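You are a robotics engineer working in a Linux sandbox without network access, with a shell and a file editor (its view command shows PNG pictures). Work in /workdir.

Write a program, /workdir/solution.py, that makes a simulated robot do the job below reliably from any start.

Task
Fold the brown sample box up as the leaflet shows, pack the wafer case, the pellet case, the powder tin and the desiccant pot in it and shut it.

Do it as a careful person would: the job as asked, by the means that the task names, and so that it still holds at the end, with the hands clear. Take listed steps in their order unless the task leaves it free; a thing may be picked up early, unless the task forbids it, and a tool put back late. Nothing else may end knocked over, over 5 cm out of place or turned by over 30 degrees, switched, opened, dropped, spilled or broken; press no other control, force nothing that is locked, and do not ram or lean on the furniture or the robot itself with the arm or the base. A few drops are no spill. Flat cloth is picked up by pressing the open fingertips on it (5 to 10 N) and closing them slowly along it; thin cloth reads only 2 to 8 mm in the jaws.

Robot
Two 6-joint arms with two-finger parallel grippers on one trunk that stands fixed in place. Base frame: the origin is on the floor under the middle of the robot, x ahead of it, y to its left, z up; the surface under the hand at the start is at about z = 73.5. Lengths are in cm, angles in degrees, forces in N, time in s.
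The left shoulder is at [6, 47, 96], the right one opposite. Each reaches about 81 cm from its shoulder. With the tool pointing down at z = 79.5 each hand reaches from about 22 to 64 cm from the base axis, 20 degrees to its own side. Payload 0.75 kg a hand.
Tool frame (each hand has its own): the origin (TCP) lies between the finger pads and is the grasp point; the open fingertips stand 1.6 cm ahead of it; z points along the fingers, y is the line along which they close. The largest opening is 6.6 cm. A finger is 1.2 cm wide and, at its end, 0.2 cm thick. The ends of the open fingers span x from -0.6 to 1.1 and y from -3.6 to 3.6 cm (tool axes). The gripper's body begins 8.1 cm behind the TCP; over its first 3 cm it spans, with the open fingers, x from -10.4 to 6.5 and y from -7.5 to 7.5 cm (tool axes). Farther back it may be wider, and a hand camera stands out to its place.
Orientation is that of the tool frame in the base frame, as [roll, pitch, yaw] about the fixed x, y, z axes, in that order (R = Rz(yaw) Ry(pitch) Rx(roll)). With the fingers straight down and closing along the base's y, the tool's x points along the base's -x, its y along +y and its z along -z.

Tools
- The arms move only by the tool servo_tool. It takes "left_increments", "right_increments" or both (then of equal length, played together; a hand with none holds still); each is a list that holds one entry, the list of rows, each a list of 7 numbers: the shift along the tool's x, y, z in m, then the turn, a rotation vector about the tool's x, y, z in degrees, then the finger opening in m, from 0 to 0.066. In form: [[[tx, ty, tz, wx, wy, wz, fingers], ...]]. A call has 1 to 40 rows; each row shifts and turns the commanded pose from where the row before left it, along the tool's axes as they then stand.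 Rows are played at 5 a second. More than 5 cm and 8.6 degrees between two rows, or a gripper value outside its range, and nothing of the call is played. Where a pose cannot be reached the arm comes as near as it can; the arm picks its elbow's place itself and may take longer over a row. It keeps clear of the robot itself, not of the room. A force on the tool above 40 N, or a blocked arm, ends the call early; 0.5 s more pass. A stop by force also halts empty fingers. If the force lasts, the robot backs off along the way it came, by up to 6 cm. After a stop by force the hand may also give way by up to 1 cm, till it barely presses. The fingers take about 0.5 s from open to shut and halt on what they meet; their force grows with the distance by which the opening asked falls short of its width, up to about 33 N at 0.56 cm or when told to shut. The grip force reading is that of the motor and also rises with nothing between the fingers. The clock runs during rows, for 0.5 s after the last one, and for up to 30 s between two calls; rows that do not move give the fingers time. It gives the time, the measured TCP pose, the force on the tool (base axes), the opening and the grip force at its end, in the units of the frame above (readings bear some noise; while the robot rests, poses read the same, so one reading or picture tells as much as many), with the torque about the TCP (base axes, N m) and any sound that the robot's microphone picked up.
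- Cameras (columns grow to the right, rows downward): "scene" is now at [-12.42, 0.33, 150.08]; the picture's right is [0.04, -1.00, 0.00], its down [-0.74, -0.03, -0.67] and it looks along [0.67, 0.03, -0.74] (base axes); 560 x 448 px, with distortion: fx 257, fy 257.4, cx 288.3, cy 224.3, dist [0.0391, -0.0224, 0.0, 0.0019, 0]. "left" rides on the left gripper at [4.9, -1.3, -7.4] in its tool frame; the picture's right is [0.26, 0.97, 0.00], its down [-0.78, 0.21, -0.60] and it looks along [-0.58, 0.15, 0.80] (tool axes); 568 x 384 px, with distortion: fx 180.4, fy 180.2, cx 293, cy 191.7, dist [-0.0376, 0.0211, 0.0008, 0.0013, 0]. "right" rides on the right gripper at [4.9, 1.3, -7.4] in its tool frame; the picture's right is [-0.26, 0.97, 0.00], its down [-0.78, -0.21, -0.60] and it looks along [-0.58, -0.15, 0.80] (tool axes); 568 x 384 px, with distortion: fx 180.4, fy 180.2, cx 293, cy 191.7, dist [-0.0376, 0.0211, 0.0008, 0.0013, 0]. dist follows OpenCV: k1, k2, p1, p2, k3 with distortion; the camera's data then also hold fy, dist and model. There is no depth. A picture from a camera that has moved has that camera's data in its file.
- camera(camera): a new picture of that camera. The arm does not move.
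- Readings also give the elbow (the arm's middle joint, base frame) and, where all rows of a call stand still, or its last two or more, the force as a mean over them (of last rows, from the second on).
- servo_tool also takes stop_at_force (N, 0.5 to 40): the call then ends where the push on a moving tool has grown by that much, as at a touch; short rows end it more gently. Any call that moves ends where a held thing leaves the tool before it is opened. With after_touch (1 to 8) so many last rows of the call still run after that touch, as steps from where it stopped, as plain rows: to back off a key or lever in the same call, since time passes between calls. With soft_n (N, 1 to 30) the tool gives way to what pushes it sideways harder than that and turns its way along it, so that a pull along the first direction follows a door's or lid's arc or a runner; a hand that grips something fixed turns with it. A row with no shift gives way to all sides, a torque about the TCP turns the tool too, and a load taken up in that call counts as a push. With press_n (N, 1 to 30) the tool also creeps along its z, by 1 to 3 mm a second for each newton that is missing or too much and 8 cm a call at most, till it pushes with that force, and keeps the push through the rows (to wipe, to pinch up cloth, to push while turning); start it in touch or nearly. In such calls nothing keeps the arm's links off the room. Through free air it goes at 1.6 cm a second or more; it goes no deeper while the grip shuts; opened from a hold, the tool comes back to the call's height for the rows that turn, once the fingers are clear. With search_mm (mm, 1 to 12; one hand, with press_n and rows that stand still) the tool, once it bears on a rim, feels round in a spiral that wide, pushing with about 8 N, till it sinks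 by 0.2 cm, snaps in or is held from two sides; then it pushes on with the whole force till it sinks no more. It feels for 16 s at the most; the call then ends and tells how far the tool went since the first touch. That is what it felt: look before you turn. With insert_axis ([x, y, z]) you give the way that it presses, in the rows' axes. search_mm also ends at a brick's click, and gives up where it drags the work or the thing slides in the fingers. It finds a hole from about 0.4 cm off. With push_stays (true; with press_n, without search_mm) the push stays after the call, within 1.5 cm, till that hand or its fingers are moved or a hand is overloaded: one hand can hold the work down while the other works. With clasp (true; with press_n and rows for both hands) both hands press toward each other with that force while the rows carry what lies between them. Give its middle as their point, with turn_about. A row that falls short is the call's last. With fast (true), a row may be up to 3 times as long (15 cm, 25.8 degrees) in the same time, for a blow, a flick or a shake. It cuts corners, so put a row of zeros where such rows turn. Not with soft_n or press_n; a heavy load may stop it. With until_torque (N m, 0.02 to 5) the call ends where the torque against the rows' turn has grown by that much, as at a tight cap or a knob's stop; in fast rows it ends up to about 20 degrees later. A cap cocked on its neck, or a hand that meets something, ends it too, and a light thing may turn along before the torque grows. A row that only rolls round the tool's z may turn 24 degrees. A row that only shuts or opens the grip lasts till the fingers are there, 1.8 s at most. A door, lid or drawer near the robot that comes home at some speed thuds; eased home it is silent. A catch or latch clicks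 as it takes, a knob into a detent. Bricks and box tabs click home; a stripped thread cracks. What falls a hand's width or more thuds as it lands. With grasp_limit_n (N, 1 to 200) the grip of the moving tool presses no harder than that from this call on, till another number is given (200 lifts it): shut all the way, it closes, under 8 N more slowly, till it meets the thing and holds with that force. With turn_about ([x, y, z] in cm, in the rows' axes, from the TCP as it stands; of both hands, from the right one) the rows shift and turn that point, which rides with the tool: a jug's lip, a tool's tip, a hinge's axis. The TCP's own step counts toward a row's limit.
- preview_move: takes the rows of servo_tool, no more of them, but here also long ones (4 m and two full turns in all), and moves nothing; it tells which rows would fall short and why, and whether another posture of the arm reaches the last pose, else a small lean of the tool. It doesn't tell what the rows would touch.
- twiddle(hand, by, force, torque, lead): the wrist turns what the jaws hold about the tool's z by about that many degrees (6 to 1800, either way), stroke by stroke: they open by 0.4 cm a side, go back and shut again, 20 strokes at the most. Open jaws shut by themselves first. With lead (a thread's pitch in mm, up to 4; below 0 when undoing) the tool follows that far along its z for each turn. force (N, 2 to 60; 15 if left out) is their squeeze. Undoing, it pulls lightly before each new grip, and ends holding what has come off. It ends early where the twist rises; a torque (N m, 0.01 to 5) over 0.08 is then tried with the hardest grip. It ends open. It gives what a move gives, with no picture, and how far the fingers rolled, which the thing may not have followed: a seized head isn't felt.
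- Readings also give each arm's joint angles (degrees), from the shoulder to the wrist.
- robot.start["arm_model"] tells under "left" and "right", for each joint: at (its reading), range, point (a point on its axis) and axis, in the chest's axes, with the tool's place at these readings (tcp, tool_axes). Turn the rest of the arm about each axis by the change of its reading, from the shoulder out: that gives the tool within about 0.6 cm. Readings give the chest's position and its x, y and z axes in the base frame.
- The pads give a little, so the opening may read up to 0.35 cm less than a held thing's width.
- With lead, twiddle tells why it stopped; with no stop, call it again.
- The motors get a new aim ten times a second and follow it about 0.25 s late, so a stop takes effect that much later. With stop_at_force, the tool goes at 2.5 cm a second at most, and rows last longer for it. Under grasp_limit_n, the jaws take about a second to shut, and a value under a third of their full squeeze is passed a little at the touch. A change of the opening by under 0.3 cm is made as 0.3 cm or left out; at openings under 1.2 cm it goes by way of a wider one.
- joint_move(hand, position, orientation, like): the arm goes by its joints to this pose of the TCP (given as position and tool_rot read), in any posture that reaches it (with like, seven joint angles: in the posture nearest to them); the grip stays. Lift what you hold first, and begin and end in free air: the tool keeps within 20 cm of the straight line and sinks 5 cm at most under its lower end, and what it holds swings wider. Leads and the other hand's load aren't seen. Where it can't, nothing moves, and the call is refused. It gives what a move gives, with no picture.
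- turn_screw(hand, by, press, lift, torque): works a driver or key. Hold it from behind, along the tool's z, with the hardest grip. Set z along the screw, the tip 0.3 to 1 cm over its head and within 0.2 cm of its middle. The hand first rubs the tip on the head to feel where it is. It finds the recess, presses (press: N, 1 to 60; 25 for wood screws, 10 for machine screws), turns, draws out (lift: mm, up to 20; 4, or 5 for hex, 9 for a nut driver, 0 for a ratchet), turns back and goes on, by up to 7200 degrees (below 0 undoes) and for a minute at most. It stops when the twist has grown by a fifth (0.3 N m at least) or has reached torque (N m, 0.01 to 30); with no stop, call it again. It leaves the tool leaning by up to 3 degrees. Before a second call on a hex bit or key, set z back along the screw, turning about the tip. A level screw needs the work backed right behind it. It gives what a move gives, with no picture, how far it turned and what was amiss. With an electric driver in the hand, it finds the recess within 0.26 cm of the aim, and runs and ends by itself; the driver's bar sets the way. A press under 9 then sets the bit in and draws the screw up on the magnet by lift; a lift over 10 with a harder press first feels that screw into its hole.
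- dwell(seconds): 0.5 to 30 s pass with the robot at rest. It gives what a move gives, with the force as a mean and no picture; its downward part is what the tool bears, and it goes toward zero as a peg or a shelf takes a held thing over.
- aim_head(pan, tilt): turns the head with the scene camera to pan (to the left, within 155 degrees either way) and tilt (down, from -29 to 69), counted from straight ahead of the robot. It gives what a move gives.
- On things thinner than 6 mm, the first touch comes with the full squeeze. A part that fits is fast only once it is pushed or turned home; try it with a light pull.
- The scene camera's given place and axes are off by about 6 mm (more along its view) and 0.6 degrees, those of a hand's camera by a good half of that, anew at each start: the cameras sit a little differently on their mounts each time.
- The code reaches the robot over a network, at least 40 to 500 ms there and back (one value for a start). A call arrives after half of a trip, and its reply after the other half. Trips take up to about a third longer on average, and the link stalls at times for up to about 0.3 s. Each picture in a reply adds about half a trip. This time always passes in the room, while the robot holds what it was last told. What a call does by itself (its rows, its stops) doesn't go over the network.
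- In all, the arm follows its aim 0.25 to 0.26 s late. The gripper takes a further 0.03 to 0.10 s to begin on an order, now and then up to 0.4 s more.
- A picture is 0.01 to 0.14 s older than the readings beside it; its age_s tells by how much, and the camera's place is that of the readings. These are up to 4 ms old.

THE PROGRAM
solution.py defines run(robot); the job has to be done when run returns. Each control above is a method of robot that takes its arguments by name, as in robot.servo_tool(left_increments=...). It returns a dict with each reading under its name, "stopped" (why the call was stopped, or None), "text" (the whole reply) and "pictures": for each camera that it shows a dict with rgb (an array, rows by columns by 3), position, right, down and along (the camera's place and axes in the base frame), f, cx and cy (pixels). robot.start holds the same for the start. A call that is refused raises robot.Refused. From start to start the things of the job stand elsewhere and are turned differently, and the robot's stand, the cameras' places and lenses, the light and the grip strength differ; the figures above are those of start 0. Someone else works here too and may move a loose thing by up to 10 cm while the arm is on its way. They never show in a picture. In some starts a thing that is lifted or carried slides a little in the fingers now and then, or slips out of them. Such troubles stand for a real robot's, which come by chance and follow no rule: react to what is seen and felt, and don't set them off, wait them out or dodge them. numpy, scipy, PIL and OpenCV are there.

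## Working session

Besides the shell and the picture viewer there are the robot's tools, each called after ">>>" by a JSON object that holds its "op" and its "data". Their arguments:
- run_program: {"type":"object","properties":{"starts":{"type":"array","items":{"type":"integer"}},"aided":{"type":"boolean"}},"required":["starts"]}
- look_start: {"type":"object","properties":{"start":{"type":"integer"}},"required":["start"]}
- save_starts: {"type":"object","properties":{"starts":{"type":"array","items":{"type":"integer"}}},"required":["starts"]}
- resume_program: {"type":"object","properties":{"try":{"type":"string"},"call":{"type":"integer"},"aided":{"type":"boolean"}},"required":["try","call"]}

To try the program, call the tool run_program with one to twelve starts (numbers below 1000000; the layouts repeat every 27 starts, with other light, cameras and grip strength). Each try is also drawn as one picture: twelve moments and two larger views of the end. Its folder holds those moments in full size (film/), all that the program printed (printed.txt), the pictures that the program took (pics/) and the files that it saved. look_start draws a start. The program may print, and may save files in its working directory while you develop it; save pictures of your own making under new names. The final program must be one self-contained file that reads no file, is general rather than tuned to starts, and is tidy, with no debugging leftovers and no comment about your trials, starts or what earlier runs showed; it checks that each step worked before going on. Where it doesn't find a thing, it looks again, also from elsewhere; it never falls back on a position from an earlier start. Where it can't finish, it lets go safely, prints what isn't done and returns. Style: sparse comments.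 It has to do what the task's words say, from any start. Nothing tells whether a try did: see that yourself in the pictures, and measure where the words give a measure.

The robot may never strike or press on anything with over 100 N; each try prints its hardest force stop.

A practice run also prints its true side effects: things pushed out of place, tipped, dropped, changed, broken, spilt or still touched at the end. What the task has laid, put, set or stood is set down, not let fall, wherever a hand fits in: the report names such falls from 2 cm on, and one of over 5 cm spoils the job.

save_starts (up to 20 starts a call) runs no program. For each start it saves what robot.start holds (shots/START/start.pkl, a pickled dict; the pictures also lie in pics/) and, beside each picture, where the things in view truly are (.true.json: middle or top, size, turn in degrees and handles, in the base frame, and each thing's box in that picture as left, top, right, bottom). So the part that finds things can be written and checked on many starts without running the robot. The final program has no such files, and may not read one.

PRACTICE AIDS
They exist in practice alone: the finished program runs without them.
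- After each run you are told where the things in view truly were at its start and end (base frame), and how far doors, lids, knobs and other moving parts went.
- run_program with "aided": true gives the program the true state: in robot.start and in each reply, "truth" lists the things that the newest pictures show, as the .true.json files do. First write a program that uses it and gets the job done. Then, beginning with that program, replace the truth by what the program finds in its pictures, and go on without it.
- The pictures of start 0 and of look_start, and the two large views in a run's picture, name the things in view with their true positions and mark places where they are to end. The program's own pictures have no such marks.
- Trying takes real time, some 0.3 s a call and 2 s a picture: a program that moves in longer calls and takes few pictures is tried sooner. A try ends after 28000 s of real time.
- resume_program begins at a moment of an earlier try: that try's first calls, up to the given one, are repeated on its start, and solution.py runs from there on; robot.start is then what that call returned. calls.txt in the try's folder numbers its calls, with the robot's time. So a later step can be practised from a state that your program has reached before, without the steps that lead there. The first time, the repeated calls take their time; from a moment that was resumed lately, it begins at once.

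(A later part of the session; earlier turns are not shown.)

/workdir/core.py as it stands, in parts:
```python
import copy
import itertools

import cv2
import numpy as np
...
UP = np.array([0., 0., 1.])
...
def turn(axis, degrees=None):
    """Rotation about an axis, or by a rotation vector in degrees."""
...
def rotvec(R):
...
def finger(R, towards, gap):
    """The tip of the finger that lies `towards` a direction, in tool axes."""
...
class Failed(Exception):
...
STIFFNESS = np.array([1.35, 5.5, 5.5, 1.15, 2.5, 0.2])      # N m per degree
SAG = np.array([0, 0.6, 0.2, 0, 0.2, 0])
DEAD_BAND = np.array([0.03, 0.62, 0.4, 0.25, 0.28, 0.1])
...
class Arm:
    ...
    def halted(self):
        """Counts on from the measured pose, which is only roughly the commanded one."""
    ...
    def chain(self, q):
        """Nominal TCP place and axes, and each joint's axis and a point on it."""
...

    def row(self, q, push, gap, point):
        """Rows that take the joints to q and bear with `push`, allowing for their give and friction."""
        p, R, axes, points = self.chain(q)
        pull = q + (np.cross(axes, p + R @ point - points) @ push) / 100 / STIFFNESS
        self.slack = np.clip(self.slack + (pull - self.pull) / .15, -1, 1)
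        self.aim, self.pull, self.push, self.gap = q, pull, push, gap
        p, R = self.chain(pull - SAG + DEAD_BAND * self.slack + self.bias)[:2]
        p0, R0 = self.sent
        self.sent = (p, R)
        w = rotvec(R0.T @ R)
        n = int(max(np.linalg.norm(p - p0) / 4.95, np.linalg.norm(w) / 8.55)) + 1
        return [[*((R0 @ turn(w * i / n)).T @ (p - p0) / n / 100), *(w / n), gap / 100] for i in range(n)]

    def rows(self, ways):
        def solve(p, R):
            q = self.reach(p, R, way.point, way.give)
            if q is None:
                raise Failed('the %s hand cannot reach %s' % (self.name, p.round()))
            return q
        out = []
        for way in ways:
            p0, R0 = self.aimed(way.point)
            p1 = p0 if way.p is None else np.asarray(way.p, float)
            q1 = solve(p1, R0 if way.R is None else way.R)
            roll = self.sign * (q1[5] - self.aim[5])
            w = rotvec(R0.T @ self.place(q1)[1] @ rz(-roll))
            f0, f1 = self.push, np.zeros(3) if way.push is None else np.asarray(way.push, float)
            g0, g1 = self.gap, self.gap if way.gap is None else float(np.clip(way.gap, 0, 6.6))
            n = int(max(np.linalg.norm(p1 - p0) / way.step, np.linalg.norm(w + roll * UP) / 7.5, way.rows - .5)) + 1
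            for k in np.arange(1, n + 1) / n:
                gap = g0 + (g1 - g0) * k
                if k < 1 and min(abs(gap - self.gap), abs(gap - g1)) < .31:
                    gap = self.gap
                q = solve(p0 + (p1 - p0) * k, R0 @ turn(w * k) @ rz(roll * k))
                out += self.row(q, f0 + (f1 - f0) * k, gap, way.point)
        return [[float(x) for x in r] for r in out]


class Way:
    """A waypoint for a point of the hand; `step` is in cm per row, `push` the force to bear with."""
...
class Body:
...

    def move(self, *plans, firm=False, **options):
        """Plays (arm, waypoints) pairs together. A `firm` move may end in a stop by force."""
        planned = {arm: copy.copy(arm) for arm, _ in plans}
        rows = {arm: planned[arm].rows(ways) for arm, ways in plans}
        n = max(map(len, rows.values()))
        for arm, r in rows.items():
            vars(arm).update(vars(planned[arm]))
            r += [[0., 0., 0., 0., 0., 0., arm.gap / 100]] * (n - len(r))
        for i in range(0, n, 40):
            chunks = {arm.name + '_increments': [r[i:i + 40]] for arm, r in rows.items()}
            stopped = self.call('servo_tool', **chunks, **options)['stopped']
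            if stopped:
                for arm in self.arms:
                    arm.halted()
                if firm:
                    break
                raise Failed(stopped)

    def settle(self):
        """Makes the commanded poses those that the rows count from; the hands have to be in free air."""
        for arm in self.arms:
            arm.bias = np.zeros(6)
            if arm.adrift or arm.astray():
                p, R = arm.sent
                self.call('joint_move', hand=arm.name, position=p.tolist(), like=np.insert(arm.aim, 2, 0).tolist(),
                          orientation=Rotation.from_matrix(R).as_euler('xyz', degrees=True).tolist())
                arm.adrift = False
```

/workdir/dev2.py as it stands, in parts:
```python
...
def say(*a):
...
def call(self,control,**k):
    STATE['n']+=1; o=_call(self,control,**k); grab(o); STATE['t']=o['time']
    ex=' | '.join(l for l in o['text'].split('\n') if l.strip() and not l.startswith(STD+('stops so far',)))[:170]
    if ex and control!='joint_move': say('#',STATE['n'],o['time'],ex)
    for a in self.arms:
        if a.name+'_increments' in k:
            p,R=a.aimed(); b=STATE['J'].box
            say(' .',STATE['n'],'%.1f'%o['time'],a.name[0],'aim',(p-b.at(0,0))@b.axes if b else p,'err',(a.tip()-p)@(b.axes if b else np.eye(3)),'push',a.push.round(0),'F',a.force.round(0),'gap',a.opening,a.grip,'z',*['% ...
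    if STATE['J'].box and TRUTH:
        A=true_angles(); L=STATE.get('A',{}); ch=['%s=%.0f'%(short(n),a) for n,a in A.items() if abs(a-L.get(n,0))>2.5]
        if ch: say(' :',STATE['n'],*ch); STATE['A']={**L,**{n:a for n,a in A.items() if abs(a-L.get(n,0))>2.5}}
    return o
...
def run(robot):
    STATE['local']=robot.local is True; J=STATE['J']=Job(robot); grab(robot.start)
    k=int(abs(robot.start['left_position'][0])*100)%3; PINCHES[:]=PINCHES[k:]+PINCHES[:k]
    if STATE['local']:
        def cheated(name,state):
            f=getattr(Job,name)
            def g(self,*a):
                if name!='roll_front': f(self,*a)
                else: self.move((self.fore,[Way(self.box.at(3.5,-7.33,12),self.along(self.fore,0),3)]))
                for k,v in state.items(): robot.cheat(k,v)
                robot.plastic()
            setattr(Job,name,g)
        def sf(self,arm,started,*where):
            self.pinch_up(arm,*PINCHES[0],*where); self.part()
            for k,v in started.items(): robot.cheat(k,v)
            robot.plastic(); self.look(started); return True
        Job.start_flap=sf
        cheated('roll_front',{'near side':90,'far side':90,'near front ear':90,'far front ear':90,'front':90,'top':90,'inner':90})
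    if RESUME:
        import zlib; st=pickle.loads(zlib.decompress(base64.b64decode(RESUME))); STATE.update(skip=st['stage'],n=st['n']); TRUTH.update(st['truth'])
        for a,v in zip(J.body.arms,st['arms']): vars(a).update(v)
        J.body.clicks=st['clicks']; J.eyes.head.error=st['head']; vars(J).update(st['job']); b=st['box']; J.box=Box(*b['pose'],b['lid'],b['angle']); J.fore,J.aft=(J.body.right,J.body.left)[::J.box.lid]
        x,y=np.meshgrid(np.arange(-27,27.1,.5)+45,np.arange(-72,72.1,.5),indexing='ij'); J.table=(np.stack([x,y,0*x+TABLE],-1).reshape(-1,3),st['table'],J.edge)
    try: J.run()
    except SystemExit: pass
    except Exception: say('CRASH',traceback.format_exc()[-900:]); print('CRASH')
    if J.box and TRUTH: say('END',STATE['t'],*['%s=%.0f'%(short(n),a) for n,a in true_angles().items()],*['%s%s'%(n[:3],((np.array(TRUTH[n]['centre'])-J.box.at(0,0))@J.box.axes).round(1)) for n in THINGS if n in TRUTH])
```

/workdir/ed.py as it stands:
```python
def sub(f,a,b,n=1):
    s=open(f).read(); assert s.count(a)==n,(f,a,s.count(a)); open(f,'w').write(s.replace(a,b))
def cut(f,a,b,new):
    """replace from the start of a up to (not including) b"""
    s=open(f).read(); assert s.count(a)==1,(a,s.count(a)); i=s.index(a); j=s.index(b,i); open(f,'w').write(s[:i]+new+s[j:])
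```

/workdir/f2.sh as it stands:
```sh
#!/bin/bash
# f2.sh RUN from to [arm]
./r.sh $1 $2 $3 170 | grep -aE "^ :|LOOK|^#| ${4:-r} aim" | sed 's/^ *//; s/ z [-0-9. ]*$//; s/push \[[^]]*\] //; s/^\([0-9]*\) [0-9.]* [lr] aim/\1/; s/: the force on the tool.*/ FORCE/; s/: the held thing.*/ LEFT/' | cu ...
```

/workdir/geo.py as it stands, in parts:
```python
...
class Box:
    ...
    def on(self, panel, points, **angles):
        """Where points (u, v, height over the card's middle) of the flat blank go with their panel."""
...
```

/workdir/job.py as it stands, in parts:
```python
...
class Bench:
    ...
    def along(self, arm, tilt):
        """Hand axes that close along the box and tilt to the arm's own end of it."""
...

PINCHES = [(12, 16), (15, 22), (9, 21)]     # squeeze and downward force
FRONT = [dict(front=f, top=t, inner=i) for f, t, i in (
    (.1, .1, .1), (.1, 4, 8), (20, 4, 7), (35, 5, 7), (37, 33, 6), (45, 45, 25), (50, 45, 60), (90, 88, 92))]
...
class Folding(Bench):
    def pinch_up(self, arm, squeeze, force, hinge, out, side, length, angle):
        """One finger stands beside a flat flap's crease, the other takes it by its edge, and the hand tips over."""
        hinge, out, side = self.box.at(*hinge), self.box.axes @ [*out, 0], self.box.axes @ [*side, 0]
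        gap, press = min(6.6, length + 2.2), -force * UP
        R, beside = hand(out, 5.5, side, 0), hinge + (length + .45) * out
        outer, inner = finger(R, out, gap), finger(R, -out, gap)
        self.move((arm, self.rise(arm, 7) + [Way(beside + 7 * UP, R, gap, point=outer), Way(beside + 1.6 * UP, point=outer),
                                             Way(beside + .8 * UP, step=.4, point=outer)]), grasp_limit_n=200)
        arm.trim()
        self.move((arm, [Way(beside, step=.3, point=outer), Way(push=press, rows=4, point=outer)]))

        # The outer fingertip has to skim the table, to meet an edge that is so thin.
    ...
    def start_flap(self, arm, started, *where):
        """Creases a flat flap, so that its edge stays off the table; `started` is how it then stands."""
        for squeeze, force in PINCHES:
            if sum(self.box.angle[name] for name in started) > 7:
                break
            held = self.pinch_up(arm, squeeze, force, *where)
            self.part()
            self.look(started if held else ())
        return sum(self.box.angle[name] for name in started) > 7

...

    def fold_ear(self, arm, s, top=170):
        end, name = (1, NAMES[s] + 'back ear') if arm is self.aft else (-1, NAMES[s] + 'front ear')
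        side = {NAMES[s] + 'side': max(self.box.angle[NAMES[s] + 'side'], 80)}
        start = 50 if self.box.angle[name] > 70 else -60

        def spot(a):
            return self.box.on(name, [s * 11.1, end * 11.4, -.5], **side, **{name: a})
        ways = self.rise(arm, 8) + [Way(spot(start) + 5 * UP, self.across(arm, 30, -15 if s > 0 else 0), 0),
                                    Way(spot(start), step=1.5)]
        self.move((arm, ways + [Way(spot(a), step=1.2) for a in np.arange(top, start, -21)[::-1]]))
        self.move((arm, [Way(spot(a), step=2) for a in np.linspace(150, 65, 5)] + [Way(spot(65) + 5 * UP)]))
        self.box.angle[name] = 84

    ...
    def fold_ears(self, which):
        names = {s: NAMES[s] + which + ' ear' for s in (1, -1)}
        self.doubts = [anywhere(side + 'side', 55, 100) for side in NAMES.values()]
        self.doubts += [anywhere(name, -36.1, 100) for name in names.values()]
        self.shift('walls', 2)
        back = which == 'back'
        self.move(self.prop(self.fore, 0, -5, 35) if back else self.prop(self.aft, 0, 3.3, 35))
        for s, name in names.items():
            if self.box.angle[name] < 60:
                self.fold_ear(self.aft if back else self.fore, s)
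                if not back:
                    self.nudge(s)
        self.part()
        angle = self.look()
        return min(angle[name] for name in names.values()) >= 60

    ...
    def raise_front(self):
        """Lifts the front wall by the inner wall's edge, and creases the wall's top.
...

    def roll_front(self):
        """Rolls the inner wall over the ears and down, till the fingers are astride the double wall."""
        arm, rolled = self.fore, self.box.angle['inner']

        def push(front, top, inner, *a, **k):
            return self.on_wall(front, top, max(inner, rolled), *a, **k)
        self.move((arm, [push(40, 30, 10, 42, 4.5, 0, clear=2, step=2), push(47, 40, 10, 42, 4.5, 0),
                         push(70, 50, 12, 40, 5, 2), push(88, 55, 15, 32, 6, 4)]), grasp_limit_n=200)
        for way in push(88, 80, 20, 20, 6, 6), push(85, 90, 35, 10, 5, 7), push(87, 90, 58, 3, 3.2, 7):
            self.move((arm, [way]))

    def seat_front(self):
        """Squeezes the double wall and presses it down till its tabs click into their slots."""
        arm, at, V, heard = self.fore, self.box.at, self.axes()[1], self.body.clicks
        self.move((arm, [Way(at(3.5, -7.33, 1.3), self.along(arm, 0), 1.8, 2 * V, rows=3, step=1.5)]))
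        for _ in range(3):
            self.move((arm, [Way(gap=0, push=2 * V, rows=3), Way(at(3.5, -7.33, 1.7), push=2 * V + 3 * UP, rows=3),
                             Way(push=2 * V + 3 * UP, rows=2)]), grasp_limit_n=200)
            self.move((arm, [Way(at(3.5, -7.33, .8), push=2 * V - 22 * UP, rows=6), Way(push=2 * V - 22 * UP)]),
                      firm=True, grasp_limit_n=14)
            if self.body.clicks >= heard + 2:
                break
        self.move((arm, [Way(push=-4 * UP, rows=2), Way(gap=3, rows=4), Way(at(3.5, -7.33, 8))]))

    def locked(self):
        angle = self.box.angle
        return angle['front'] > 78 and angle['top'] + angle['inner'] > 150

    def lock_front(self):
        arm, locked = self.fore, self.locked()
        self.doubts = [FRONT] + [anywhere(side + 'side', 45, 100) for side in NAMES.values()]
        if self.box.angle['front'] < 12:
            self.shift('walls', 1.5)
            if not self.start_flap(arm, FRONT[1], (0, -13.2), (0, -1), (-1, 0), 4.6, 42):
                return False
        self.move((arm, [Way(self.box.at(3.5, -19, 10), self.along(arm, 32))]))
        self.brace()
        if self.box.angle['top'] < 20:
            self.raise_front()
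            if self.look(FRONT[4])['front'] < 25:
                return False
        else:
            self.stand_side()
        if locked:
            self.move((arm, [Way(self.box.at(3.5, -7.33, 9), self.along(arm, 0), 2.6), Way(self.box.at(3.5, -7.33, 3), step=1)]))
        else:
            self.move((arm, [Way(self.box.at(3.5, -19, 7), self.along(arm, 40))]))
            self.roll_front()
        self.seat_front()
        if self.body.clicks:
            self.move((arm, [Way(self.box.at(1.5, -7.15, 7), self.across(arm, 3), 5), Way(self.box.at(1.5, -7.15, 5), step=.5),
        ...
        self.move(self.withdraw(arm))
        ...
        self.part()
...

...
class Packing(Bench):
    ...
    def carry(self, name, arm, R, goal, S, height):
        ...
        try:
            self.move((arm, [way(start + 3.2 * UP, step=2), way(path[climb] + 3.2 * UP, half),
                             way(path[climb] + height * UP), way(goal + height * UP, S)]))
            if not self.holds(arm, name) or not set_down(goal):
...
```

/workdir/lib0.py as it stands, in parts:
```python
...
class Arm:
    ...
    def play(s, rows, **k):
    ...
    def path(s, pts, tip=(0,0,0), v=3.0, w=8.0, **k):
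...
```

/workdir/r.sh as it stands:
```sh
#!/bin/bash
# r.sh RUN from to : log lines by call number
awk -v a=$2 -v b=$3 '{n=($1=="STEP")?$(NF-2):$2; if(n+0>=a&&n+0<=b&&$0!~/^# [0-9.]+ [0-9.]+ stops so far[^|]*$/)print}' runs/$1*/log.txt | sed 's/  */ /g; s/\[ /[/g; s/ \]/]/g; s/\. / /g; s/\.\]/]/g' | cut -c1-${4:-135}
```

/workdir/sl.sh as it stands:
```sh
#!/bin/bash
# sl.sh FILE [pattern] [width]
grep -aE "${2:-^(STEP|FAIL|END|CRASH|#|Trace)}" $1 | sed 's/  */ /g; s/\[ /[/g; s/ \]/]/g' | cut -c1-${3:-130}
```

```bash
cd /workdir && for s in 54 58 79; do echo "== $s"; n=$(grep -a "^STEP lock_front" runs/042_start$s*/log.txt | head -1 | awk '{print $4}'); m=$(grep -a "^STEP fold_wing 1" runs/042_start$s*/log.txt | head -1 | awk '{print $5}'); a=r; grep -aq "^ \. $((m-12)) .* l aim" runs/042_start$s*/log.txt && a=l; ./f2.sh 042_start$s $((m-23)) $m $a; done
```

```text
== 54
197 [3.5 -3.02 8.07] err [-0.14 0.03 -0.16] F [-7 8 10] gap 6.53 0.0 => front=91 top=26 inner=40 nFE=113 fFE=97
198 [3.5 -2.65 6.59] err [-0.04 0.05 0.39] F [-2 3 19] gap 6.46 0.0 => top=57 fS=85 fFE=102
199 [3.5 -18 10] err [0.1 0.38 -0.02] F [7 -3 -3] gap 6.55 0.1 => front=50 top=28 inner=19 nFE=88 fS=77 fFE=82
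LOOK 202 3 0.80 [41.7 5.3 5.7] d [0 0.2 0.7] front=49/50 top=41/28 inner=23/19 nS=78/91 fS=78/77
203 [3.5 -19 7] err [0.28 0.23 0.25] F [1 0 2] gap 6.55 0.1
204 [3.5 -6.6 4.87] err [0.21 -0.29 -0.32] F [-4 6 5] gap 5.96 0.2 => front=91 top=46 inner=30 fS=80 fFE=102
205 [3.5 -6.59 3.69] err [0.2 -0.32 -0.3] F [-5 4 6] gap 5.98 1.6 => top=66 inner=39 fS=87
206 [3.5 -6.8 3.07] err [0.21 -0.52 -0.41] F [-5 2 3] gap 5.01 1.8 => front=87 top=90 fFE=89
207 [3.5 -6.68 2.25] err [0.1 -0.63 -0.35] F [-6 3 6] gap 3.2 1.8 => top=97 inner=54 fS=90
208 [3.5 -7.33 1.3] err [0.13 0.1 0.47] F [-9 10 10] gap 2.02 13.8 => inner=64
209 [3.5 -7.33 1.7] err [0.2 0.13 0.16] F [0 3 -4] gap 1.93 30.0 => top=93 inner=68
210 [3.5 -7.33 0.8] err [0.12 0.21 0.56] F [0 3 27] gap 2.07 13.9
211 [3.5 -7.33 1.7] err [0.3 -0.16 -0.07] F [1 4 -5] gap 0.85 24.3 => front=90 top=73 inner=108
# 212 470.9 heard: click, click
212 [3.5 -7.33 0.8] err [0.13 -0.26 -0.47] F [5 0 18] gap 0.87 13.2 => top=82 inner=99
213 [3.5 -7.33 8] err [-0.37 -0.08 -0.63] F [0 0 -4] gap 2.99 0.1
214 [1.5 -7.15 5] err [-0.2 0.35 0.04] F [-2 1 24] gap 4.99 0.2 => top=92 inner=88
215 [-0.55 -12 12] err [-0.16 0.29 -0.07] F [7 -5 -2] gap 4.99 0.1
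217 [-0.55 -12 12] err [-0.15 0.21 0] F [4 -3 -2] gap 4.99 0.1
LOOK 220 3 0.97 [41.7 5.5 6.4] d [-0 0.2 0.4] front=89/89 top=88/92 inner=92/87 nS=86/91 fS=89/90 fFE=83/90
== 58
191 [3.5 -3.02 8.07] err [-0.18 -0.05 -0.2] F [-8 -8 8] gap 6.59 0.0 => front=91 top=49 inner=10 nFE=103 fFE=102
192 [3.5 -2.65 6.59] err [-0.14 -0.11 -0.14] F [-1 -0 17] gap 6.51 0.0 => top=91 nFE=95 fS=92
193 [3.5 -18 10] err [-0.24 0.16 -0.13] F [7 3 -3] gap 6.59 0.0 => front=50 top=46 inner=2 nFE=88 fS=77 fFE=83
LOOK 196 3 0.79 [41.7 -5.1 -7.1] d [-0.3 0.2 -0.1] front=49/50 top=45/46 inner=22/2 nS=90/91 fS=80/77
197 [3.5 -19 7] err [-0.18 -0.1 0.15] F [1 -1 2] gap 6.59 0.1
198 [3.5 -6.61 4.88] err [0.09 -0.25 -0.29] F [-4 -4 4] gap 6.02 0.5 => front=90 top=68 inner=5 fS=81 fFE=106
199 [3.5 -6.59 3.7] err [0.12 -0.49 -0.27] F [-5 -3 7] gap 6.05 1.2 => top=92 inner=9 fS=92
200 [3.5 -6.8 3.07] err [0.15 -0.04 0.72] F [-9 -4 17] gap 5.08 0.4 => inner=14 fFE=103
201 [3.5 -6.68 2.25] err [0.13 -0.52 -0.08] F [-6 -2 4] gap 3.21 1.3 => top=89 inner=59 fFE=89
202 [3.5 -7.33 1.3] err [0.15 0.12 0.45] F [-7 -8 6] gap 2.05 13.2 => top=96 inner=63
203 [3.5 -7.33 1.7] err [0.15 0.11 0.1] F [6 3 -5] gap 1.97 26.5 => top=93 inner=68
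204 [3.5 -7.33 0.8] err [0.3 0.14 0.64] F [-6 -7 28] gap 2.05 15.0
205 [3.5 -7.33 1.7] err [0.38 -0.23 0.06] F [5 0 -4] gap 0.84 27.1 => top=71 inner=109 fS=88
# 206 458.4 heard: click, click
206 [3.5 -7.33 0.8] err [0.34 -0.17 -0.25] F [7 5 18] gap 0.89 14.3 => top=81 inner=100
207 [3.5 -7.33 8] err [0.1 -0.26 -0.52] F [0 0 -4] gap 2.97 0.2
208 [1.5 -7.15 5] err [0.35 -0.33 -0.09] F [1 -1 24] gap 4.94 0.0 => top=88 inner=91
209 [-0.27 -12 12] err [0.02 -0.09 0.02] F [7 4 -2] gap 4.97 0.1
211 [-0.27 -12 12] err [-0.04 -0.13 0.01] F [5 4 -1] gap 4.97 0.0
LOOK 214 3 0.96 [41.8 -5.3 -7] d [-0.4 0.2 0] front=90/89 top=88/88 inner=92/91 nS=92/91 fS=90/89 fFE=84/90
== 79
158 [3.5 -6.07 8.9] err [0.39 -0.16 0.13] F [-6 -6 2] gap 6.6 0.1 => front=74 top=13 inner=11 nFE=84 fFE=84 => nS=91 nFE=89
160 [3.5 -3.02 8.07] err [-0.05 0.09 -0.01] F [-8 -8 8] gap 6.6 0.1 => front=91 top=42 inner=19 nFE=93 fFE=103
161 [3.5 -2.65 6.59] err [-0.07 0.15 -0.1] F [-0 2 11] gap 6.52 0.0 => top=85 nFE=90 fS=92 fFE=107
162 [3.5 -18 10] err [0.33 0.23 0.09] F [6 3 -3] gap 6.6 0.0 => front=49 top=42 inner=8 fS=75 fFE=80
LOOK 165 3 0.84 [42.3 -5.9 -7.1] d [0.6 0.5 -0.1] front=48/49 top=42/42 inner=22/8 nS=73/91 fS=77/75
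166 [3.5 -19 7] err [0.32 0.11 0.19] F [2 0 3] gap 6.6 0.0
167 [3.5 -6.62 4.9] err [0.34 -0.01 0.03] F [-5 -4 5] gap 6.0 0.6 => front=90 top=59 inner=11 fS=78 fFE=108
168 [3.5 -6.59 3.72] err [0.31 -0.12 0.08] F [-4 -3 5] gap 6.02 1.5 => top=82 inner=16 fS=89
169 [3.5 -6.8 3.07] err [0.39 0.02 0.72] F [-9 -5 15] gap 4.98 0.8 => front=83 top=88 inner=22 fS=92 fFE=100
170 [3.5 -6.68 2.25] err [0.55 0.12 0.99] F [-7 -2 16] gap 3.3 3.6 => front=88 top=51 inner=79
171 [3.5 -7.33 1.3] err [0.49 0.09 0.36] F [-7 -8 4] gap 1.76 3.1 => top=75 inner=91 fS=88 fFE=90
172 [3.5 -7.33 1.7] err [0.61 -0.07 0.09] F [-1 -3 -6] gap 0.82 30.5 => top=70 inner=110
# 173 328.0 heard: click, click
173 [3.5 -7.33 0.8] err [0.45 -0.24 -0.5] F [4 -1 20] gap 0.86 13.2 => top=81 inner=100
174 [3.5 -7.33 8] err [0.22 -0.08 -0.32] F [2 2 -4] gap 2.96 0.1
175 [1.5 -7.15 5] err [0.25 0.07 0.04] F [-4 -4 21] gap 4.96 0.1 => front=90 top=85 inner=94
176 [-0.79 -12 12] err [0.25 -0.06 0.06] F [8 4 -2] gap 4.96 0.1
178 [-0.79 -12 12] err [0.2 -0.08 0.12] F [4 4 -2] gap 4.96 0.0
LOOK 181 3 0.96 [42.2 -6.1 -7.1] d [0.3 0.4 -0.1] front=89/89 top=88/85 inner=92/94 nS=87/91 nFE=84/90 fS=89/89 fFE=83/90
```

```bash
cd /workdir && for s in 54 58 66 75 77 79; do echo "== $s"; awk '/^STEP lock_front/{exit} /^STEP fold/{printf "\n%s %s:", $2,$3} /^ :/{for(i=3;i<=NF;i++) if($i~/^[nf]S=/) printf " %s",$i}' runs/042_start$s*/log.txt; echo; done
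```

```text
== 54

fold_side -1: nS=7 nS=14 nS=20 nS=6
fold_side -1: nS=14 nS=21 nS=27 nS=31 nS=37 nS=43 nS=17 nS=65 nS=149 nS=80
fold_side 1: fS=8 fS=14 fS=4 fS=12 fS=18 fS=26 fS=32 fS=38 fS=43 fS=17 fS=60 fS=145 fS=76
fold_ears back: fS=68
fold_ears front: fS=77 nS=66 nS=79
== 58

fold_side -1: nS=7 nS=14 nS=21 nS=28 nS=34 nS=41 nS=17 nS=59 nS=149 nS=80
fold_side 1: fS=7 fS=14 fS=0 fS=7 fS=14 fS=21 fS=6 fS=12 fS=18 fS=24 fS=29 fS=33 fS=12 fS=56 fS=145 fS=76
fold_ears back: fS=69
fold_ears front: fS=77 nS=67 nS=79
== 66

fold_side -1: nS=7 nS=14 nS=20 nS=26 nS=30 nS=35 nS=12 nS=59 nS=148 nS=76
fold_side 1: fS=7 fS=14 fS=3 fS=11 fS=17 fS=24 fS=30 fS=37 fS=40 fS=17 fS=61 fS=146 fS=75
fold_ears back: fS=68 nS=65
fold_ears front: fS=75 nS=76
== 75

fold_side -1: nS=7 nS=0 nS=7 nS=14 nS=20 nS=26 nS=30 nS=36 nS=13 nS=65 nS=149 nS=77
fold_side 1: fS=8 fS=14 fS=20 fS=27 fS=33 fS=10 fS=54 fS=145 fS=74
fold_ears back: fS=68
fold_ears front: fS=65 fS=74 nS=63 nS=77
== 77

fold_side -1: nS=7 nS=14 nS=21 nS=28 nS=34 nS=38 nS=16 nS=63 nS=147 nS=76
fold_side 1: fS=7 fS=14 fS=20 fS=27 fS=34 fS=39 fS=15 fS=48 fS=143 fS=75
fold_ears back: fS=68 nS=67
fold_ears front: fS=75 nS=77
== 79

fold_side -1: nS=7 nS=14 nS=20 nS=27 nS=34 nS=39 nS=15 nS=54 nS=148 nS=76
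fold_side 1: fS=7 fS=14 fS=20 fS=26 fS=10 fS=51 fS=145 fS=75
fold_ears back: fS=68
fold_ears front: fS=75 nS=64 nS=76
```

```bash
cd /workdir && ls runs/042_start66*/ && sed -n 174,179p runs/042_start66*/calls.txt | cut -c1-400; ./r.sh 042_start66 162 179 200 | grep -a -E "^ *\. [0-9]+ [0-9.]+ l|^#| 17[5-8] "
```

```text
calls.txt
film
film.png
log.txt
pics
printed.txt
solution.py
stages.pkl
views.pkl
174 324.2 s servo_tool
175 325.2 s servo_tool
176 326.9 s servo_tool
177 328.4 s servo_tool
178 331.0 s servo_tool
179 335.0 s servo_tool
  175 325.2 r aim [3.5 -6.8 3.07] err [0.25 0.04 0.53] push [-0 -3 -6] F [-9 -5 15] gap 4.98 0.9 z 3.14 4.05
 : 175 front=82 inner=36 fFE=99
# 176 326.9 stopped in row 2 (right hand): the held thing left the tool; the commanded pose is now the measured one
  176 326.9 r aim [3.5 -6.68 2.25] err [0.4 -0.64 -0.42] push [-1 -6 -4] F [2 2 -1] gap 3.23 0.8 z 1.76 1.89
 : 176 front=88 top=70 inner=88 fFE=89
STEP regroup call 176 t 326.9
# 177 328.4 stopped in row 1 (right hand): the held thing left the tool; the commanded pose is now the measured one
  177 328.4 l aim [-7.9 4.33 6.77] err [-0.09 -3.78 -5.9] push [0 0 0] F [-2 2 -1] gap 0.2 27.5 z 0.87 0.87
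  177 328.4 r aim [3.96 -7.58 8.82] err [-0.07 0.65 -6.63] push [0 0 0] F [-5 -3 1] gap 3.2 0.7 z 2.12 2.26
 : 177 inner=78
STEP regroup call 177 t 328.4
  178 331.0 l aim [-7.87 4.25 6.81] err [0.1 -0.22 0.29] push [0 0 0] F [5 -7 -4] gap 1.68 0.1 z 7.10 7.09
  178 331.0 r aim [3.89 -7.25 9.18] err [0.05 0.01 0.04] push [0 0 0] F [2 1 -5] gap 4.72 0.0 z 9.10 9.34
 : 178 front=49 top=44 inner=50 nS=76 nFE=80 fS=75 fFE=80
STEP make_room call 178 t 331.0
```

```bash
cd /workdir && ./r.sh 042_start77 218 240 200 | grep -a -E "^ *\. [0-9]+ [0-9.]+ l|^#" | cut -c1-150; ./r.sh 042_start54 55 76 200 | grep -a -E " [lr] aim|^#|^ :|STEP|FAIL" | cut -c1-150
```

```text
# 227 516.4 stopped in row 4 (right hand): the force on the tool passed its limit at 44 N (the readings are from after the stop); the commanded pose i
# 229 520.6 stopped in row 5 (right hand): the force on the tool passed its limit at 43 N (the readings are from after the stop); the commanded pose i
STEP pinch_up 15 22 37 call 56 t 98.4
  57 105.3 l aim [-10.12 -5.5 1.12] err [-0.05 -0.17 -0.4] push [0 0 0] F [1 -1 3] gap 6.6 0.1 z 0.41 1.03
  58 107.7 l aim [-10.12 -5.5 0.32] err [-0.02 0.01 -0.03] push [0 0 -22] F [3 -4 23] gap 6.55 0.1 z -0.04 0.61
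  59 109.2 l aim [-10.12 -5.5 0.24] err [-0.03 -0.03 0.02] push [0 0 -22] F [-4 6 24] gap 6.58 0.0 z 0.30 0.22
  60 110.7 l aim [-10.14 -5.55 0.11] err [-0.02 0 0.01] push [0 0 -22] F [4 -6 14] gap 6.6 0.2 z 0.01 0.24
  61 112.8 l aim [-10.14 -5.55 0.11] err [-0.12 -0 -0.02] push [0 0 -22] F [-0 0 17] gap 5.7 12.3 z -0.01 0.19
  62 114.6 l aim [-10.26 -5.54 0.38] err [0.05 0 -0.02] push [4 -0 -22] F [-7 7 24] gap 5.68 15.5 z 0.53 0.20
 : 62 nS=7
  63 116.4 l aim [-10.23 -5.54 0.65] err [0.09 0 0.03] push [4 -0 -22] F [-8 6 24] gap 5.63 13.9 z 1.13 0.24
 : 63 nS=14
  64 118.2 l aim [-10.17 -5.54 0.93] err [0.11 -0.02 0.01] push [4 -0 -22] F [-7 5 22] gap 5.59 12.5 z 1.64 0.23
 : 64 nS=20
# 65 120.1 stopped in row 3 (left hand): the force on the tool passed its limit at 40 N (the readings are from after the stop); the commanded pose is 
  65 120.1 l aim [-10.08 -5.54 1.19] err [-0.02 0 -0.06] push [4 -0 -22] F [0 -0 4] gap 4.67 0.1 z 1.94 0.32
 : 65 nS=6
STEP regroup call 65 t 120.1
  66 123.1 l aim [-7.67 -5.53 7.69] err [-0.07 0.09 0.04] push [0 0 0] F [1 0 -4] gap 6.21 0.0 z 8.78 6.68
  66 123.1 r aim [-4.06 26.78 18.3] err [0.1 -0.09 0.33] push [0 0 0] F [1 1 -5] gap 1.5 0.0 z 18.34 18.91
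STEP make_room call 66 t 123.1
  67 127.0 l aim [-12.39 -43.92 22.5] err [-0.15 0.06 0.15] push [0 0 0] F [6 1 0] gap 6.6 0.1 z 22.70 22.61
  67 127.0 r aim [-11.98 50.08 22.5] err [-0.12 0.05 0.18] push [0 0 0] F [6 0 1] gap 6.6 0.1 z 22.65 22.70
  71 136.0 l aim [-5 -12 12] err [-0.24 -0.22 -0.43] push [0 0 0] F [-4 3 2] gap 6.6 0.1 z 12.79 10.35
  71 136.0 r aim [-4.42 24 12] err [0.13 -0.07 -0.34] push [0 0 0] F [-6 -4 2] gap 6.6 0.1 z 10.44 12.89
STEP fold_side -1 call 74 t 136.0
  75 142.3 l aim [-2.88 -10.5 0.35] err [0.02 -0.12 -0.14] push [0 0 -7] F [-3 2 14] gap 0.0 25.4 z 0.21 0.21
  75 142.3 r aim [-2.47 20 0.35] err [-0.07 0.09 -0.15] push [0 0 -7] F [1 0 14] gap 0.0 25.1 z 0.20 0.20
  76 146.2 l aim [-3.95 -10.69 0.21] err [0.15 0 0.05] push [-5 1 -9] F [9 -4 9] gap 0.0 25.9 z 0.26 0.26
  76 146.2 r aim [-3.14 19.8 0.2] err [0.15 0.13 -0.01] push [-3 1 -8] F [8 2 7] gap 0.0 25.1 z 0.19 0.19
```

```bash
cd /workdir && cp job.py job_ctx10.py && cp core.py core_ctx10.py && python3 - <<'E'
from ed import *
cut('core.py',"    def row(self, q, push, gap, point):","        def solve(p, R):",'''    def command(self, q, push, gap, point):
        """The pose to command for the joints to go to q and bear with `push`, allowing for their give and friction."""
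        p, R, axes, points = self.chain(q)
        pull = q + (np.cross(axes, p + R @ point - points) @ push) / 100 / STIFFNESS
        self.slack = np.clip(self.slack + (pull - self.pull) / .15, -1, 1)
        self.aim, self.pull, self.push, self.gap = q, pull, push, gap
        return (*self.chain(pull - SAG + DEAD_BAND * self.slack + self.bias)[:2], gap)

    def commands(self, ways):
''')
sub('core.py',"""                out += self.row(q, f0 + (f1 - f0) * k, gap, way.point)
        return [[float(x) for x in r] for r in out]
""",'''                out.append(self.command(q, f0 + (f1 - f0) * k, gap, way.point))
        return out

    def rows(self, commands):
        out = []
        for p, R, gap in commands:
            (p0, R0), self.sent = self.sent, (p, R)
            w = rotvec(R0.T @ R)
            n = int(max(np.linalg.norm(p - p0) / 4.95, np.linalg.norm(w) / 8.55)) + 1
            out += [[*((R0 @ turn(w * i / n)).T @ (p - p0) / n / 100), *(w / n), gap / 100] for i in range(n)]
        return [[float(x) for x in row] for row in out]
''')
cut('core.py',"    def move(self, *plans","    def settle(self):",'''    def play(self, commands, **options):
        """Gives why the arms stopped, if they did, and after how many rows."""
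        rows = {arm: arm.rows(poses) for arm, poses in commands.items()}
        n = max(map(len, rows.values()))
        for arm, r in rows.items():
            r += [[0., 0., 0., 0., 0., 0., arm.gap / 100]] * (n - len(r))
        for i in range(0, n, 40):
            chunks = {arm.name + '_increments': [r[i:i + 40]] for arm, r in rows.items()}
            stopped = self.call('servo_tool', **chunks, **options)['stopped']
            if stopped:
                return stopped, i + int((re.findall(r'row (\\d+)', stopped) or [1])[0])
        return None, n

    def move(self, *plans, firm=False, laden=False, **options):
        """Plays (arm, waypoints) pairs together. A `firm` move may end in a stop by force.

        Card that gives way under a finger is taken for a lost load, so only a `laden` move ends at that."""
        planned = {arm: copy.copy(arm) for arm, _ in plans}
        commands = {arm: planned[arm].commands(ways) for arm, ways in plans}
        for arm in planned:
            vars(arm).update(vars(planned[arm]))
        stopped, played = self.play(commands, **options)
        for _ in range(3):
            if laden or 'held thing' not in (stopped or ''):
                break
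            for arm in self.arms:
                commands[arm] = commands.get(arm, [])[played - 1:] or [(*arm.sent, arm.gap)]
                arm.sent, arm.adrift = arm.read_pose, True
            stopped, played = self.play(commands)
        if stopped:
            for arm in self.arms:
                arm.halted()
            if not firm:
                raise Failed(stopped)

''')
sub('core.py',"import itertools\n","import itertools\nimport re\n")
sub('job.py',"PINCHES = [(12, 16), (15, 22), (9, 21)]     # squeeze and downward force\n","")
sub('job.py',"def pinch_up(self, arm, squeeze, force, hinge,","def pinch_up(self, arm, squeeze, hinge,")
sub('job.py',"min(6.6, length + 2.2), -force * UP","min(6.6, length + 2.2), -21 * UP")
sub('job.py',"for squeeze, force in PINCHES:","for squeeze in 9, 7, 11:")
sub('job.py',"self.pinch_up(arm, squeeze, force, *where)","self.pinch_up(arm, squeeze, *where)")
sub('job.py',"way(path[climb] + height * UP), way(goal + height * UP, S)]))","way(path[climb] + height * UP), way(goal + height * UP, S)]), laden=True)")
sub('dev2.py',"    k=int(abs(robot.start['left_position'][0])*100)%3; PINCHES[:]=PINCHES[k:]+PINCHES[:k]\n","")
sub('dev2.py',"*PINCHES[0]","9")
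sub('dev2.py',"    if ex and control!='joint_move': say('#',STATE['n'],o['time'],ex)\n","""    if ex and control!='joint_move': say('#',STATE['n'],o['time'],ex)
    if o.get('stopped') or STATE.get('was'): say('#',STATE['n'],'forces',STATE.get('F'),'->',[a.force.round(0) for a in self.arms])
    STATE['was']=o.get('stopped'); STATE['F']=[a.force.round(0) for a in self.arms]
""")
cut('job.py',"    def roll_front(self):","    def locked(self):",'''    def roll_front(self):
        """Rolls the inner wall over the ears and down, till the fingers are astride the double wall."""
        arm, push = self.fore, self.on_wall
        self.move((arm, [push(40, 30, 10, 42, 4.5, 0, clear=2, step=2), push(47, 40, 10, 42, 4.5, 0),
                         push(70, 50, 12, 40, 5, 2), push(88, 55, 15, 32, 6, 4)]), grasp_limit_n=200)
        for way in push(88, 80, 20, 20, 6, 6), push(85, 90, 35, 10, 5, 7), push(87, 90, 58, 3, 3.2, 7):
            self.move((arm, [way]))

    def roll_again(self):
        """The same for an inner wall that is bent already: it is not pressed till the front wall is up."""
        arm, V = self.fore, self.axes()[1]

        def push(front, r, tilt, gap, force, back=0):
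            R = self.along(arm, tilt)
            return Way(self.box.on('front', [3.5, -7.68 - r, -.15], front=front) - back * R[:, 2], R, gap,
                       force[0] * V - force[1] * UP, step=2 if back else .8, point=finger(R, -V, gap))
        self.move((arm, [push(42, 3.8, 48, 6.6, (0, 0), 5), push(42, 3.8, 48, 6.6, (0, 0), .5), push(70, 3.6, 42, 6.6, (1, 0)),
                         push(90, 3.3, 36, 6, (2, 0))]), grasp_limit_n=200)
        for way in push(90, 2.6, 31, 5, (2, 0)), push(90, 2, 22, 4.3, (2, 2)), push(90, 1.6, 10, 3.2, (2, 2)):
            self.move((arm, [way]))

    def seat_front(self):
        """Squeezes the double wall by its foot, and presses it down till its tabs click into their slots."""
        arm, at, V, heard = self.fore, self.box.at, self.axes()[1], self.body.clicks
        for _ in range(4):
            self.move((arm, [Way(at(3.5, -6.5, .9), self.along(arm, 0), 2.8, 2 * V, rows=2, step=.8)] * (arm.opening > 1.3) +
                       [Way(at(3.5, -7.33, 1), gap=0, push=2 * V, rows=4), Way(at(3.5, -7.33, 1.7), push=2 * V + 3 * UP, rows=3),
                        Way(push=2 * V + 3 * UP, rows=2)]), grasp_limit_n=200)
            if arm.opening < 1.3:
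                self.move((arm, [Way(at(3.5, -7.33, .8), push=2 * V - 22 * UP, rows=6), Way(push=2 * V - 22 * UP)]),
                          firm=True, grasp_limit_n=14)
            if self.body.clicks >= heard + 2:
                break
        self.move((arm, [Way(push=-4 * UP, rows=2), Way(gap=3, rows=4), Way(at(3.5, -7.33, 8))]))

''')
sub('job.py',"""        if self.box.angle['top'] < 20:
            self.raise_front()""","""        rolled = self.box.angle['inner'] > 40
        if self.box.angle['top'] < 20 and not rolled:
            self.raise_front()""")
sub('job.py',"""            self.roll_front()
        self.seat_front()
        if self.body.clicks:""","""            self.roll_again() if rolled else self.roll_front()
        self.seat_front()
        if self.body.clicks or locked:""")
sub('job.py',"self.fold_ear(self.aft if back else self.fore, s)","self.fold_ear(self.aft if back else self.fore, s, 170 if back or s < 0 else 154)")
sub('job.py',"def fold_ear(self, arm, s, top=170):","def fold_ear(self, arm, s, top):")
E
python3 mk2.py && timeout 560 python3 sim2.py 12 | tail -5; ./sl.sh log.txt | tail -8
```

```text
CRASH
END 12 271 49grep: log.txt: No such file or directory
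```

```bash
cd /workdir && tail -25 sim2.py; ls -dt /tmp/*/ loc* 2>/dev/null | head
```

```text
        if camera!='scene':
            b=d.body(camera+'hand'); R=b.xmat.reshape(3,3); c['position']=b.xpos*100+R@s.mount[camera][0]; A=R@s.mount[camera][1]
        else: A=np.array([c[k] for k in('right','down','along')]).T
        A=Rotation.from_matrix(A).as_matrix(); c['right'],c['down'],c['along']=A.T; eye=c['position']; im=np.full((h,w,3),105,np.uint8)
        def paint(P,col):
            X=(P-eye)@A; f=X[:,2]>1
            if not f.any(): return
            X=np.vstack([X[f]]+[a+(b-a)*(1-a[2])/(b[2]-a[2]) for a in X[f] for b in X[~f]])
            px=X[:,:2]/X[:,2:]*c['f']+[c['cx'],c['cy']]
            cv2.fillConvexPoly(big,cv2.convexHull((((px+.5)*3-.5)*4).clip(-4e5,4e5).astype(np.int32)),tuple(float(x)*200 for x in col),8,2)
        big=cv2.resize(im,None,fx=3,fy=3); paint(np.array([[x,y,TABLE] for x in(s.edge,120) for y in(-60,90)]),(1,1,1)); G=[]
        for g,V in s.V.items():
            P=V@d.geom_xmat[g].reshape(3,3).T+d.geom_xpos[g]*100; n=m.geom(g).name
            if n.startswith(camera) and 'finger' not in n: continue
            G.append((-1e3 if P[:,2].max()<TABLE+.6 else -np.linalg.norm(P.mean(0)-eye),g,n,P,V))
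        for _,g,n,P,V in sorted(G,key=lambda x:x[:2]):
            if n in COL:
                paint(P,COL[n][0]); top=P[V[:,2]>0]; paint(top,COL[n][1]); paint((top-top.mean(0))*.6+top.mean(0),(1,1,1))
            else: paint(P,(.15,.15,.15) if n.startswith(('left ','right ','plate')) else (.85,.8,.73) if n=='leaflet' else (.9,.75,.55))
        c['rgb']=cv2.resize(big,(w,h),interpolation=cv2.INTER_AREA); s.last=c['rgb']
        return {'pictures':{camera:c},'truth':s.truth()}
if __name__=='__main__':
    n=int(sys.argv[1]); src=os.path.abspath('solution.py'); D='/tmp/m%d'%n; os.makedirs(D,exist_ok=True); os.chdir(D); os.system('rm -f log.* views.pkl')
    S=Sim2(n); import time; t=time.time()
    runpy.run_path(src)['run'](S); print('END',n,'%.0f'%S.d.time,'%.0f'%(time.time()-t))
/tmp/bash_jobs.1000/
/tmp/bash_tool_aeedc602-4a4d-455d-b647-ceb38d04b045/
/tmp/m12/
/tmp/m0/
/tmp/m4/
/tmp/m1/
/tmp/m21/
/tmp/m15/
/tmp/m/
/tmp/mg7/
```

```bash
cd /workdir && tail -12 /tmp/m12/log.txt | cut -c1-170
```

```text
  File "/workdir/solution.py", line 1532, in g
    try: r=f(self,*a,**k)
           ~^^^^^^^^^^^^^
  File "/workdir/solution.py", line 1107, in lock_front
    self.seat_front()
    ~~~~~~~~~~~~~~~^^
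  File "/workdir/solution.py", line 1072, in seat_front
    self.move((arm, [Way(at(3.5, -6.5, .9), self.along(arm, 0), 2.8, 2 * V, rows=2, step=.8)] * (arm.opening > 1.3) +
                    ~~~~~~~~~~~~~~~~~~~~~~~~~~~~~~~~~~~~~~~~~~~~~~~~~~~~~~~~~~~~~~~~~~~~~~~~~~^~~~~~~~~~~~~~~~~~~~~
TypeError: can't multiply sequence by non-int of type 'numpy.bool'

END 270.5 front=43 top=20 inner=17 back=0 lid=-0 flap=-0 nS=88 nFE=83 nBE=80 nW=0 fS=79 fFE=78 fBE=82 fW=-0 pel[ 2.5 45.5  0.9] des[ 18.6 -18.3   1. ] waf[-4.9 39.3  0.9]
```

```bash
cd /workdir && python3 - <<'E'
from ed import *
sub('job.py',"""            self.move((arm, [Way(at(3.5, -6.5, .9), self.along(arm, 0), 2.8, 2 * V, rows=2, step=.8)] * (arm.opening > 1.3) +
                       [Way(at(3.5, -7.33, 1), gap=0, push=2 * V, rows=4), Way(at(3.5, -7.33, 1.7), push=2 * V + 3 * UP, rows=3),
                        Way(push=2 * V + 3 * UP, rows=2)]), grasp_limit_n=200)
""","""            if arm.opening > 1.3:
                self.move((arm, [Way(at(3.5, -6.5, .9), self.along(arm, 0), 2.8, 2 * V, rows=2, step=.8)]))
            self.move((arm, [Way(at(3.5, -7.33, 1), gap=0, push=2 * V, rows=4),
                             Way(at(3.5, -7.33, 1.7), push=2 * V + 3 * UP, rows=3), Way(push=2 * V + 3 * UP, rows=2)]),
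                      grasp_limit_n=200)
""")
E
python3 mk2.py && timeout 560 python3 sim2.py 12 | tail -3; ./sl.sh /tmp/m12/log.txt | tail -8; STOP=fold_wing,1 python3 mk2.py 042_start77 fold_ears,front
```

```text
Trying again: the left hand cannot reach [ 12. -16.  86.]
Not done: shut the lid
END 12 826 153
FAIL shut_lid the box is not where it was
STEP regroup call 433 t 815.8
STEP make_room call 434 t 818.1
FAIL regroup the left hand cannot reach [72. -16. 86.]
STEP regroup call 436 t 820.4
STEP make_room call 437 t 822.1
FAIL regroup the left hand cannot reach [12. -16. 86.]
END 826.0 front=90 top=90 inner=90 back=42 lid=44 flap=49 nS=90 nFE=89 nBE=85 nW=90 fS=90 fFE=89 fBE=85 fW=90 pel[3.6 -4.9 1.2] de
resume /workdir/runs/042_start77 call 122
```

>>> {"op": "resume_program", "data": {"try": "042_start77", "call": 122, "aided": true}}

```text
start 77: the program ran to its end; ended at 390 s after 55 calls; force stops 0; side effects: none; picture: runs/043_start77/film.png
truly, at the start (base frame, cm): brown sample box middle [45.5, -1.0, 73.6], turned 0.0 degrees; wafer case middle [44.1, 40.0, 74.4], turned 31.0 degrees; brown sample box inside top [45.5, -0.9, 73.8], turned 0.0 degrees; pellet case middle [54.7, 34.2, 74.4], turned 41.0 degrees; powder tin middle [68.0, -25.1, 74.5], turned -76.0 degrees; desiccant pot middle [51.2, -26.5, 74.5], turned 132.0 degrees; brown sample box left lid wing middle [35.9, 18.9, 73.6], turned to 0.0 degrees (shut 90.0, open 0.0); brown sample box lid middle [45.5, 18.6, 73.6], turned to 0.0 degrees (shut 90.0, open 0.0); brown sample box left back ear middle [34.9, 8.9, 73.6], turned to 0.0 degrees (shut 90.0, open 0.0); brown sample box lid flap middle [45.4, 27.7, 73.6], turned to 0.0 degrees (shut 90.0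, open 0.0); brown sample box back wall middle [45.5, 9.0, 73.6], turned to -0.0 degrees (shut 90.0, open 0.0); brown sample box right lid wing middle [55.0, 18.9, 73.6], turned to 0.0 degrees (shut 90.0, open 0.0); brown sample box left side middle [35.0, -1.1, 73.6], turned to -0.0 degrees (shut 90.0, open 0.0); brown sample box right back ear middle [56.0, 9.0, 73.6], turned to 0.0 degrees (shut 90.0, open 0.0); brown sample box right side middle [56.1, -1.0, 73.6], turned to -0.0 degrees (shut 90.0, open 0.0); brown sample box left front ear middle [35.0, -11.3, 73.6], turned to -0.0 degrees (shut 90.0, open 0.0)
truly, at the end (base frame, cm): brown sample box middle [42.3, -5.8, 73.6], turned -8.0 degrees; wafer case middle [44.1, 40.0, 74.4], turned 31.0 degrees; brown sample box inside top [42.4, -5.6, 73.8], turned -8.0 degrees; pellet case middle [54.7, 34.2, 74.4], turned 41.0 degrees; powder tin middle [68.0, -25.1, 74.5], turned -76.0 degrees; desiccant pot middle [47.7, -33.9, 74.5], turned 125.0 degrees; brown sample box wall top middle [41.3, -13.1, 78.5], turned to 86.9 degrees (shut 90.0, open 0.0); brown sample box front wall middle [41.3, -13.4, 76.1], turned to 89.4 degrees (shut 90.0, open 0.0); brown sample box inner wall middle [41.4, -12.7, 76.1], turned to 92.3 degrees (shut 90.0, open 0.0); brown sample box right front ear middle [46.6, -13.8, 76.1], turned to 89.6 degrees (shut 90.0, open 0.0); brown sample box lid flap middle [46.2, 22.7, 73.7], turned to 0.1 degrees (shut 90.0, open 0.0); brown sample box left lid wing middle [35.6, 15.3, 73.7], turned to 0.3 degrees (shut 90.0, open 0.0); brown sample box lid middle [45.0, 13.7, 73.7], turned to -0.1 degrees (shut 90.0, open 0.0); brown sample box right side middle [50.4, -6.9, 76.1], turned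 to 89.0 degrees (shut 90.0, open 0.0); brown sample box left side middle [34.3, -4.7, 76.1], turned to 90.8 degrees (shut 90.0, open 0.0); brown sample box right lid wing middle [54.5, 12.7, 73.7], turned to 0.2 degrees (shut 90.0, open 0.0)
truly, parts that move: brown sample box left lid wing turns from 90 (shut) to 0 (open) degrees: 0 at the start, 0 to 0.3 on the way, 0.3 at the end; brown sample box lid turns from 90 (shut) to 0 (open) degrees: 0 at the start, -0.2 to 0.1 on the way, -0.1 at the end; brown sample box left back ear turns from 90 (shut) to 0 (open) degrees: 0 at the start, -26.8 to 158.7 on the way, 81.3 at the end; brown sample box lid flap turns from 90 (shut) to 0 (open) degrees: 0 at the start, 0 to 0.2 on the way, 0.1 at the end; brown sample box back wall turns from 90 (shut) to 0 (open) degrees: -0 at the start, -0.1 to 0.3 on the way, 0.1 at the end; brown sample box right lid wing turns from 90 (shut) to 0 (open) degrees: 0 at the start, 0 to 0.2 on the way, 0.2 at the end; brown sample box left side turns from 90 (shut) to 0 (open) degrees: -0 at the start, -0 to 147.1 on the way, 90.8 at the end; brown sample box right back ear turns from 90 (shut) to 0 (open) degrees: 0 at the start, -17.1 to 155.7 on the way, 80.2 at the end
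```

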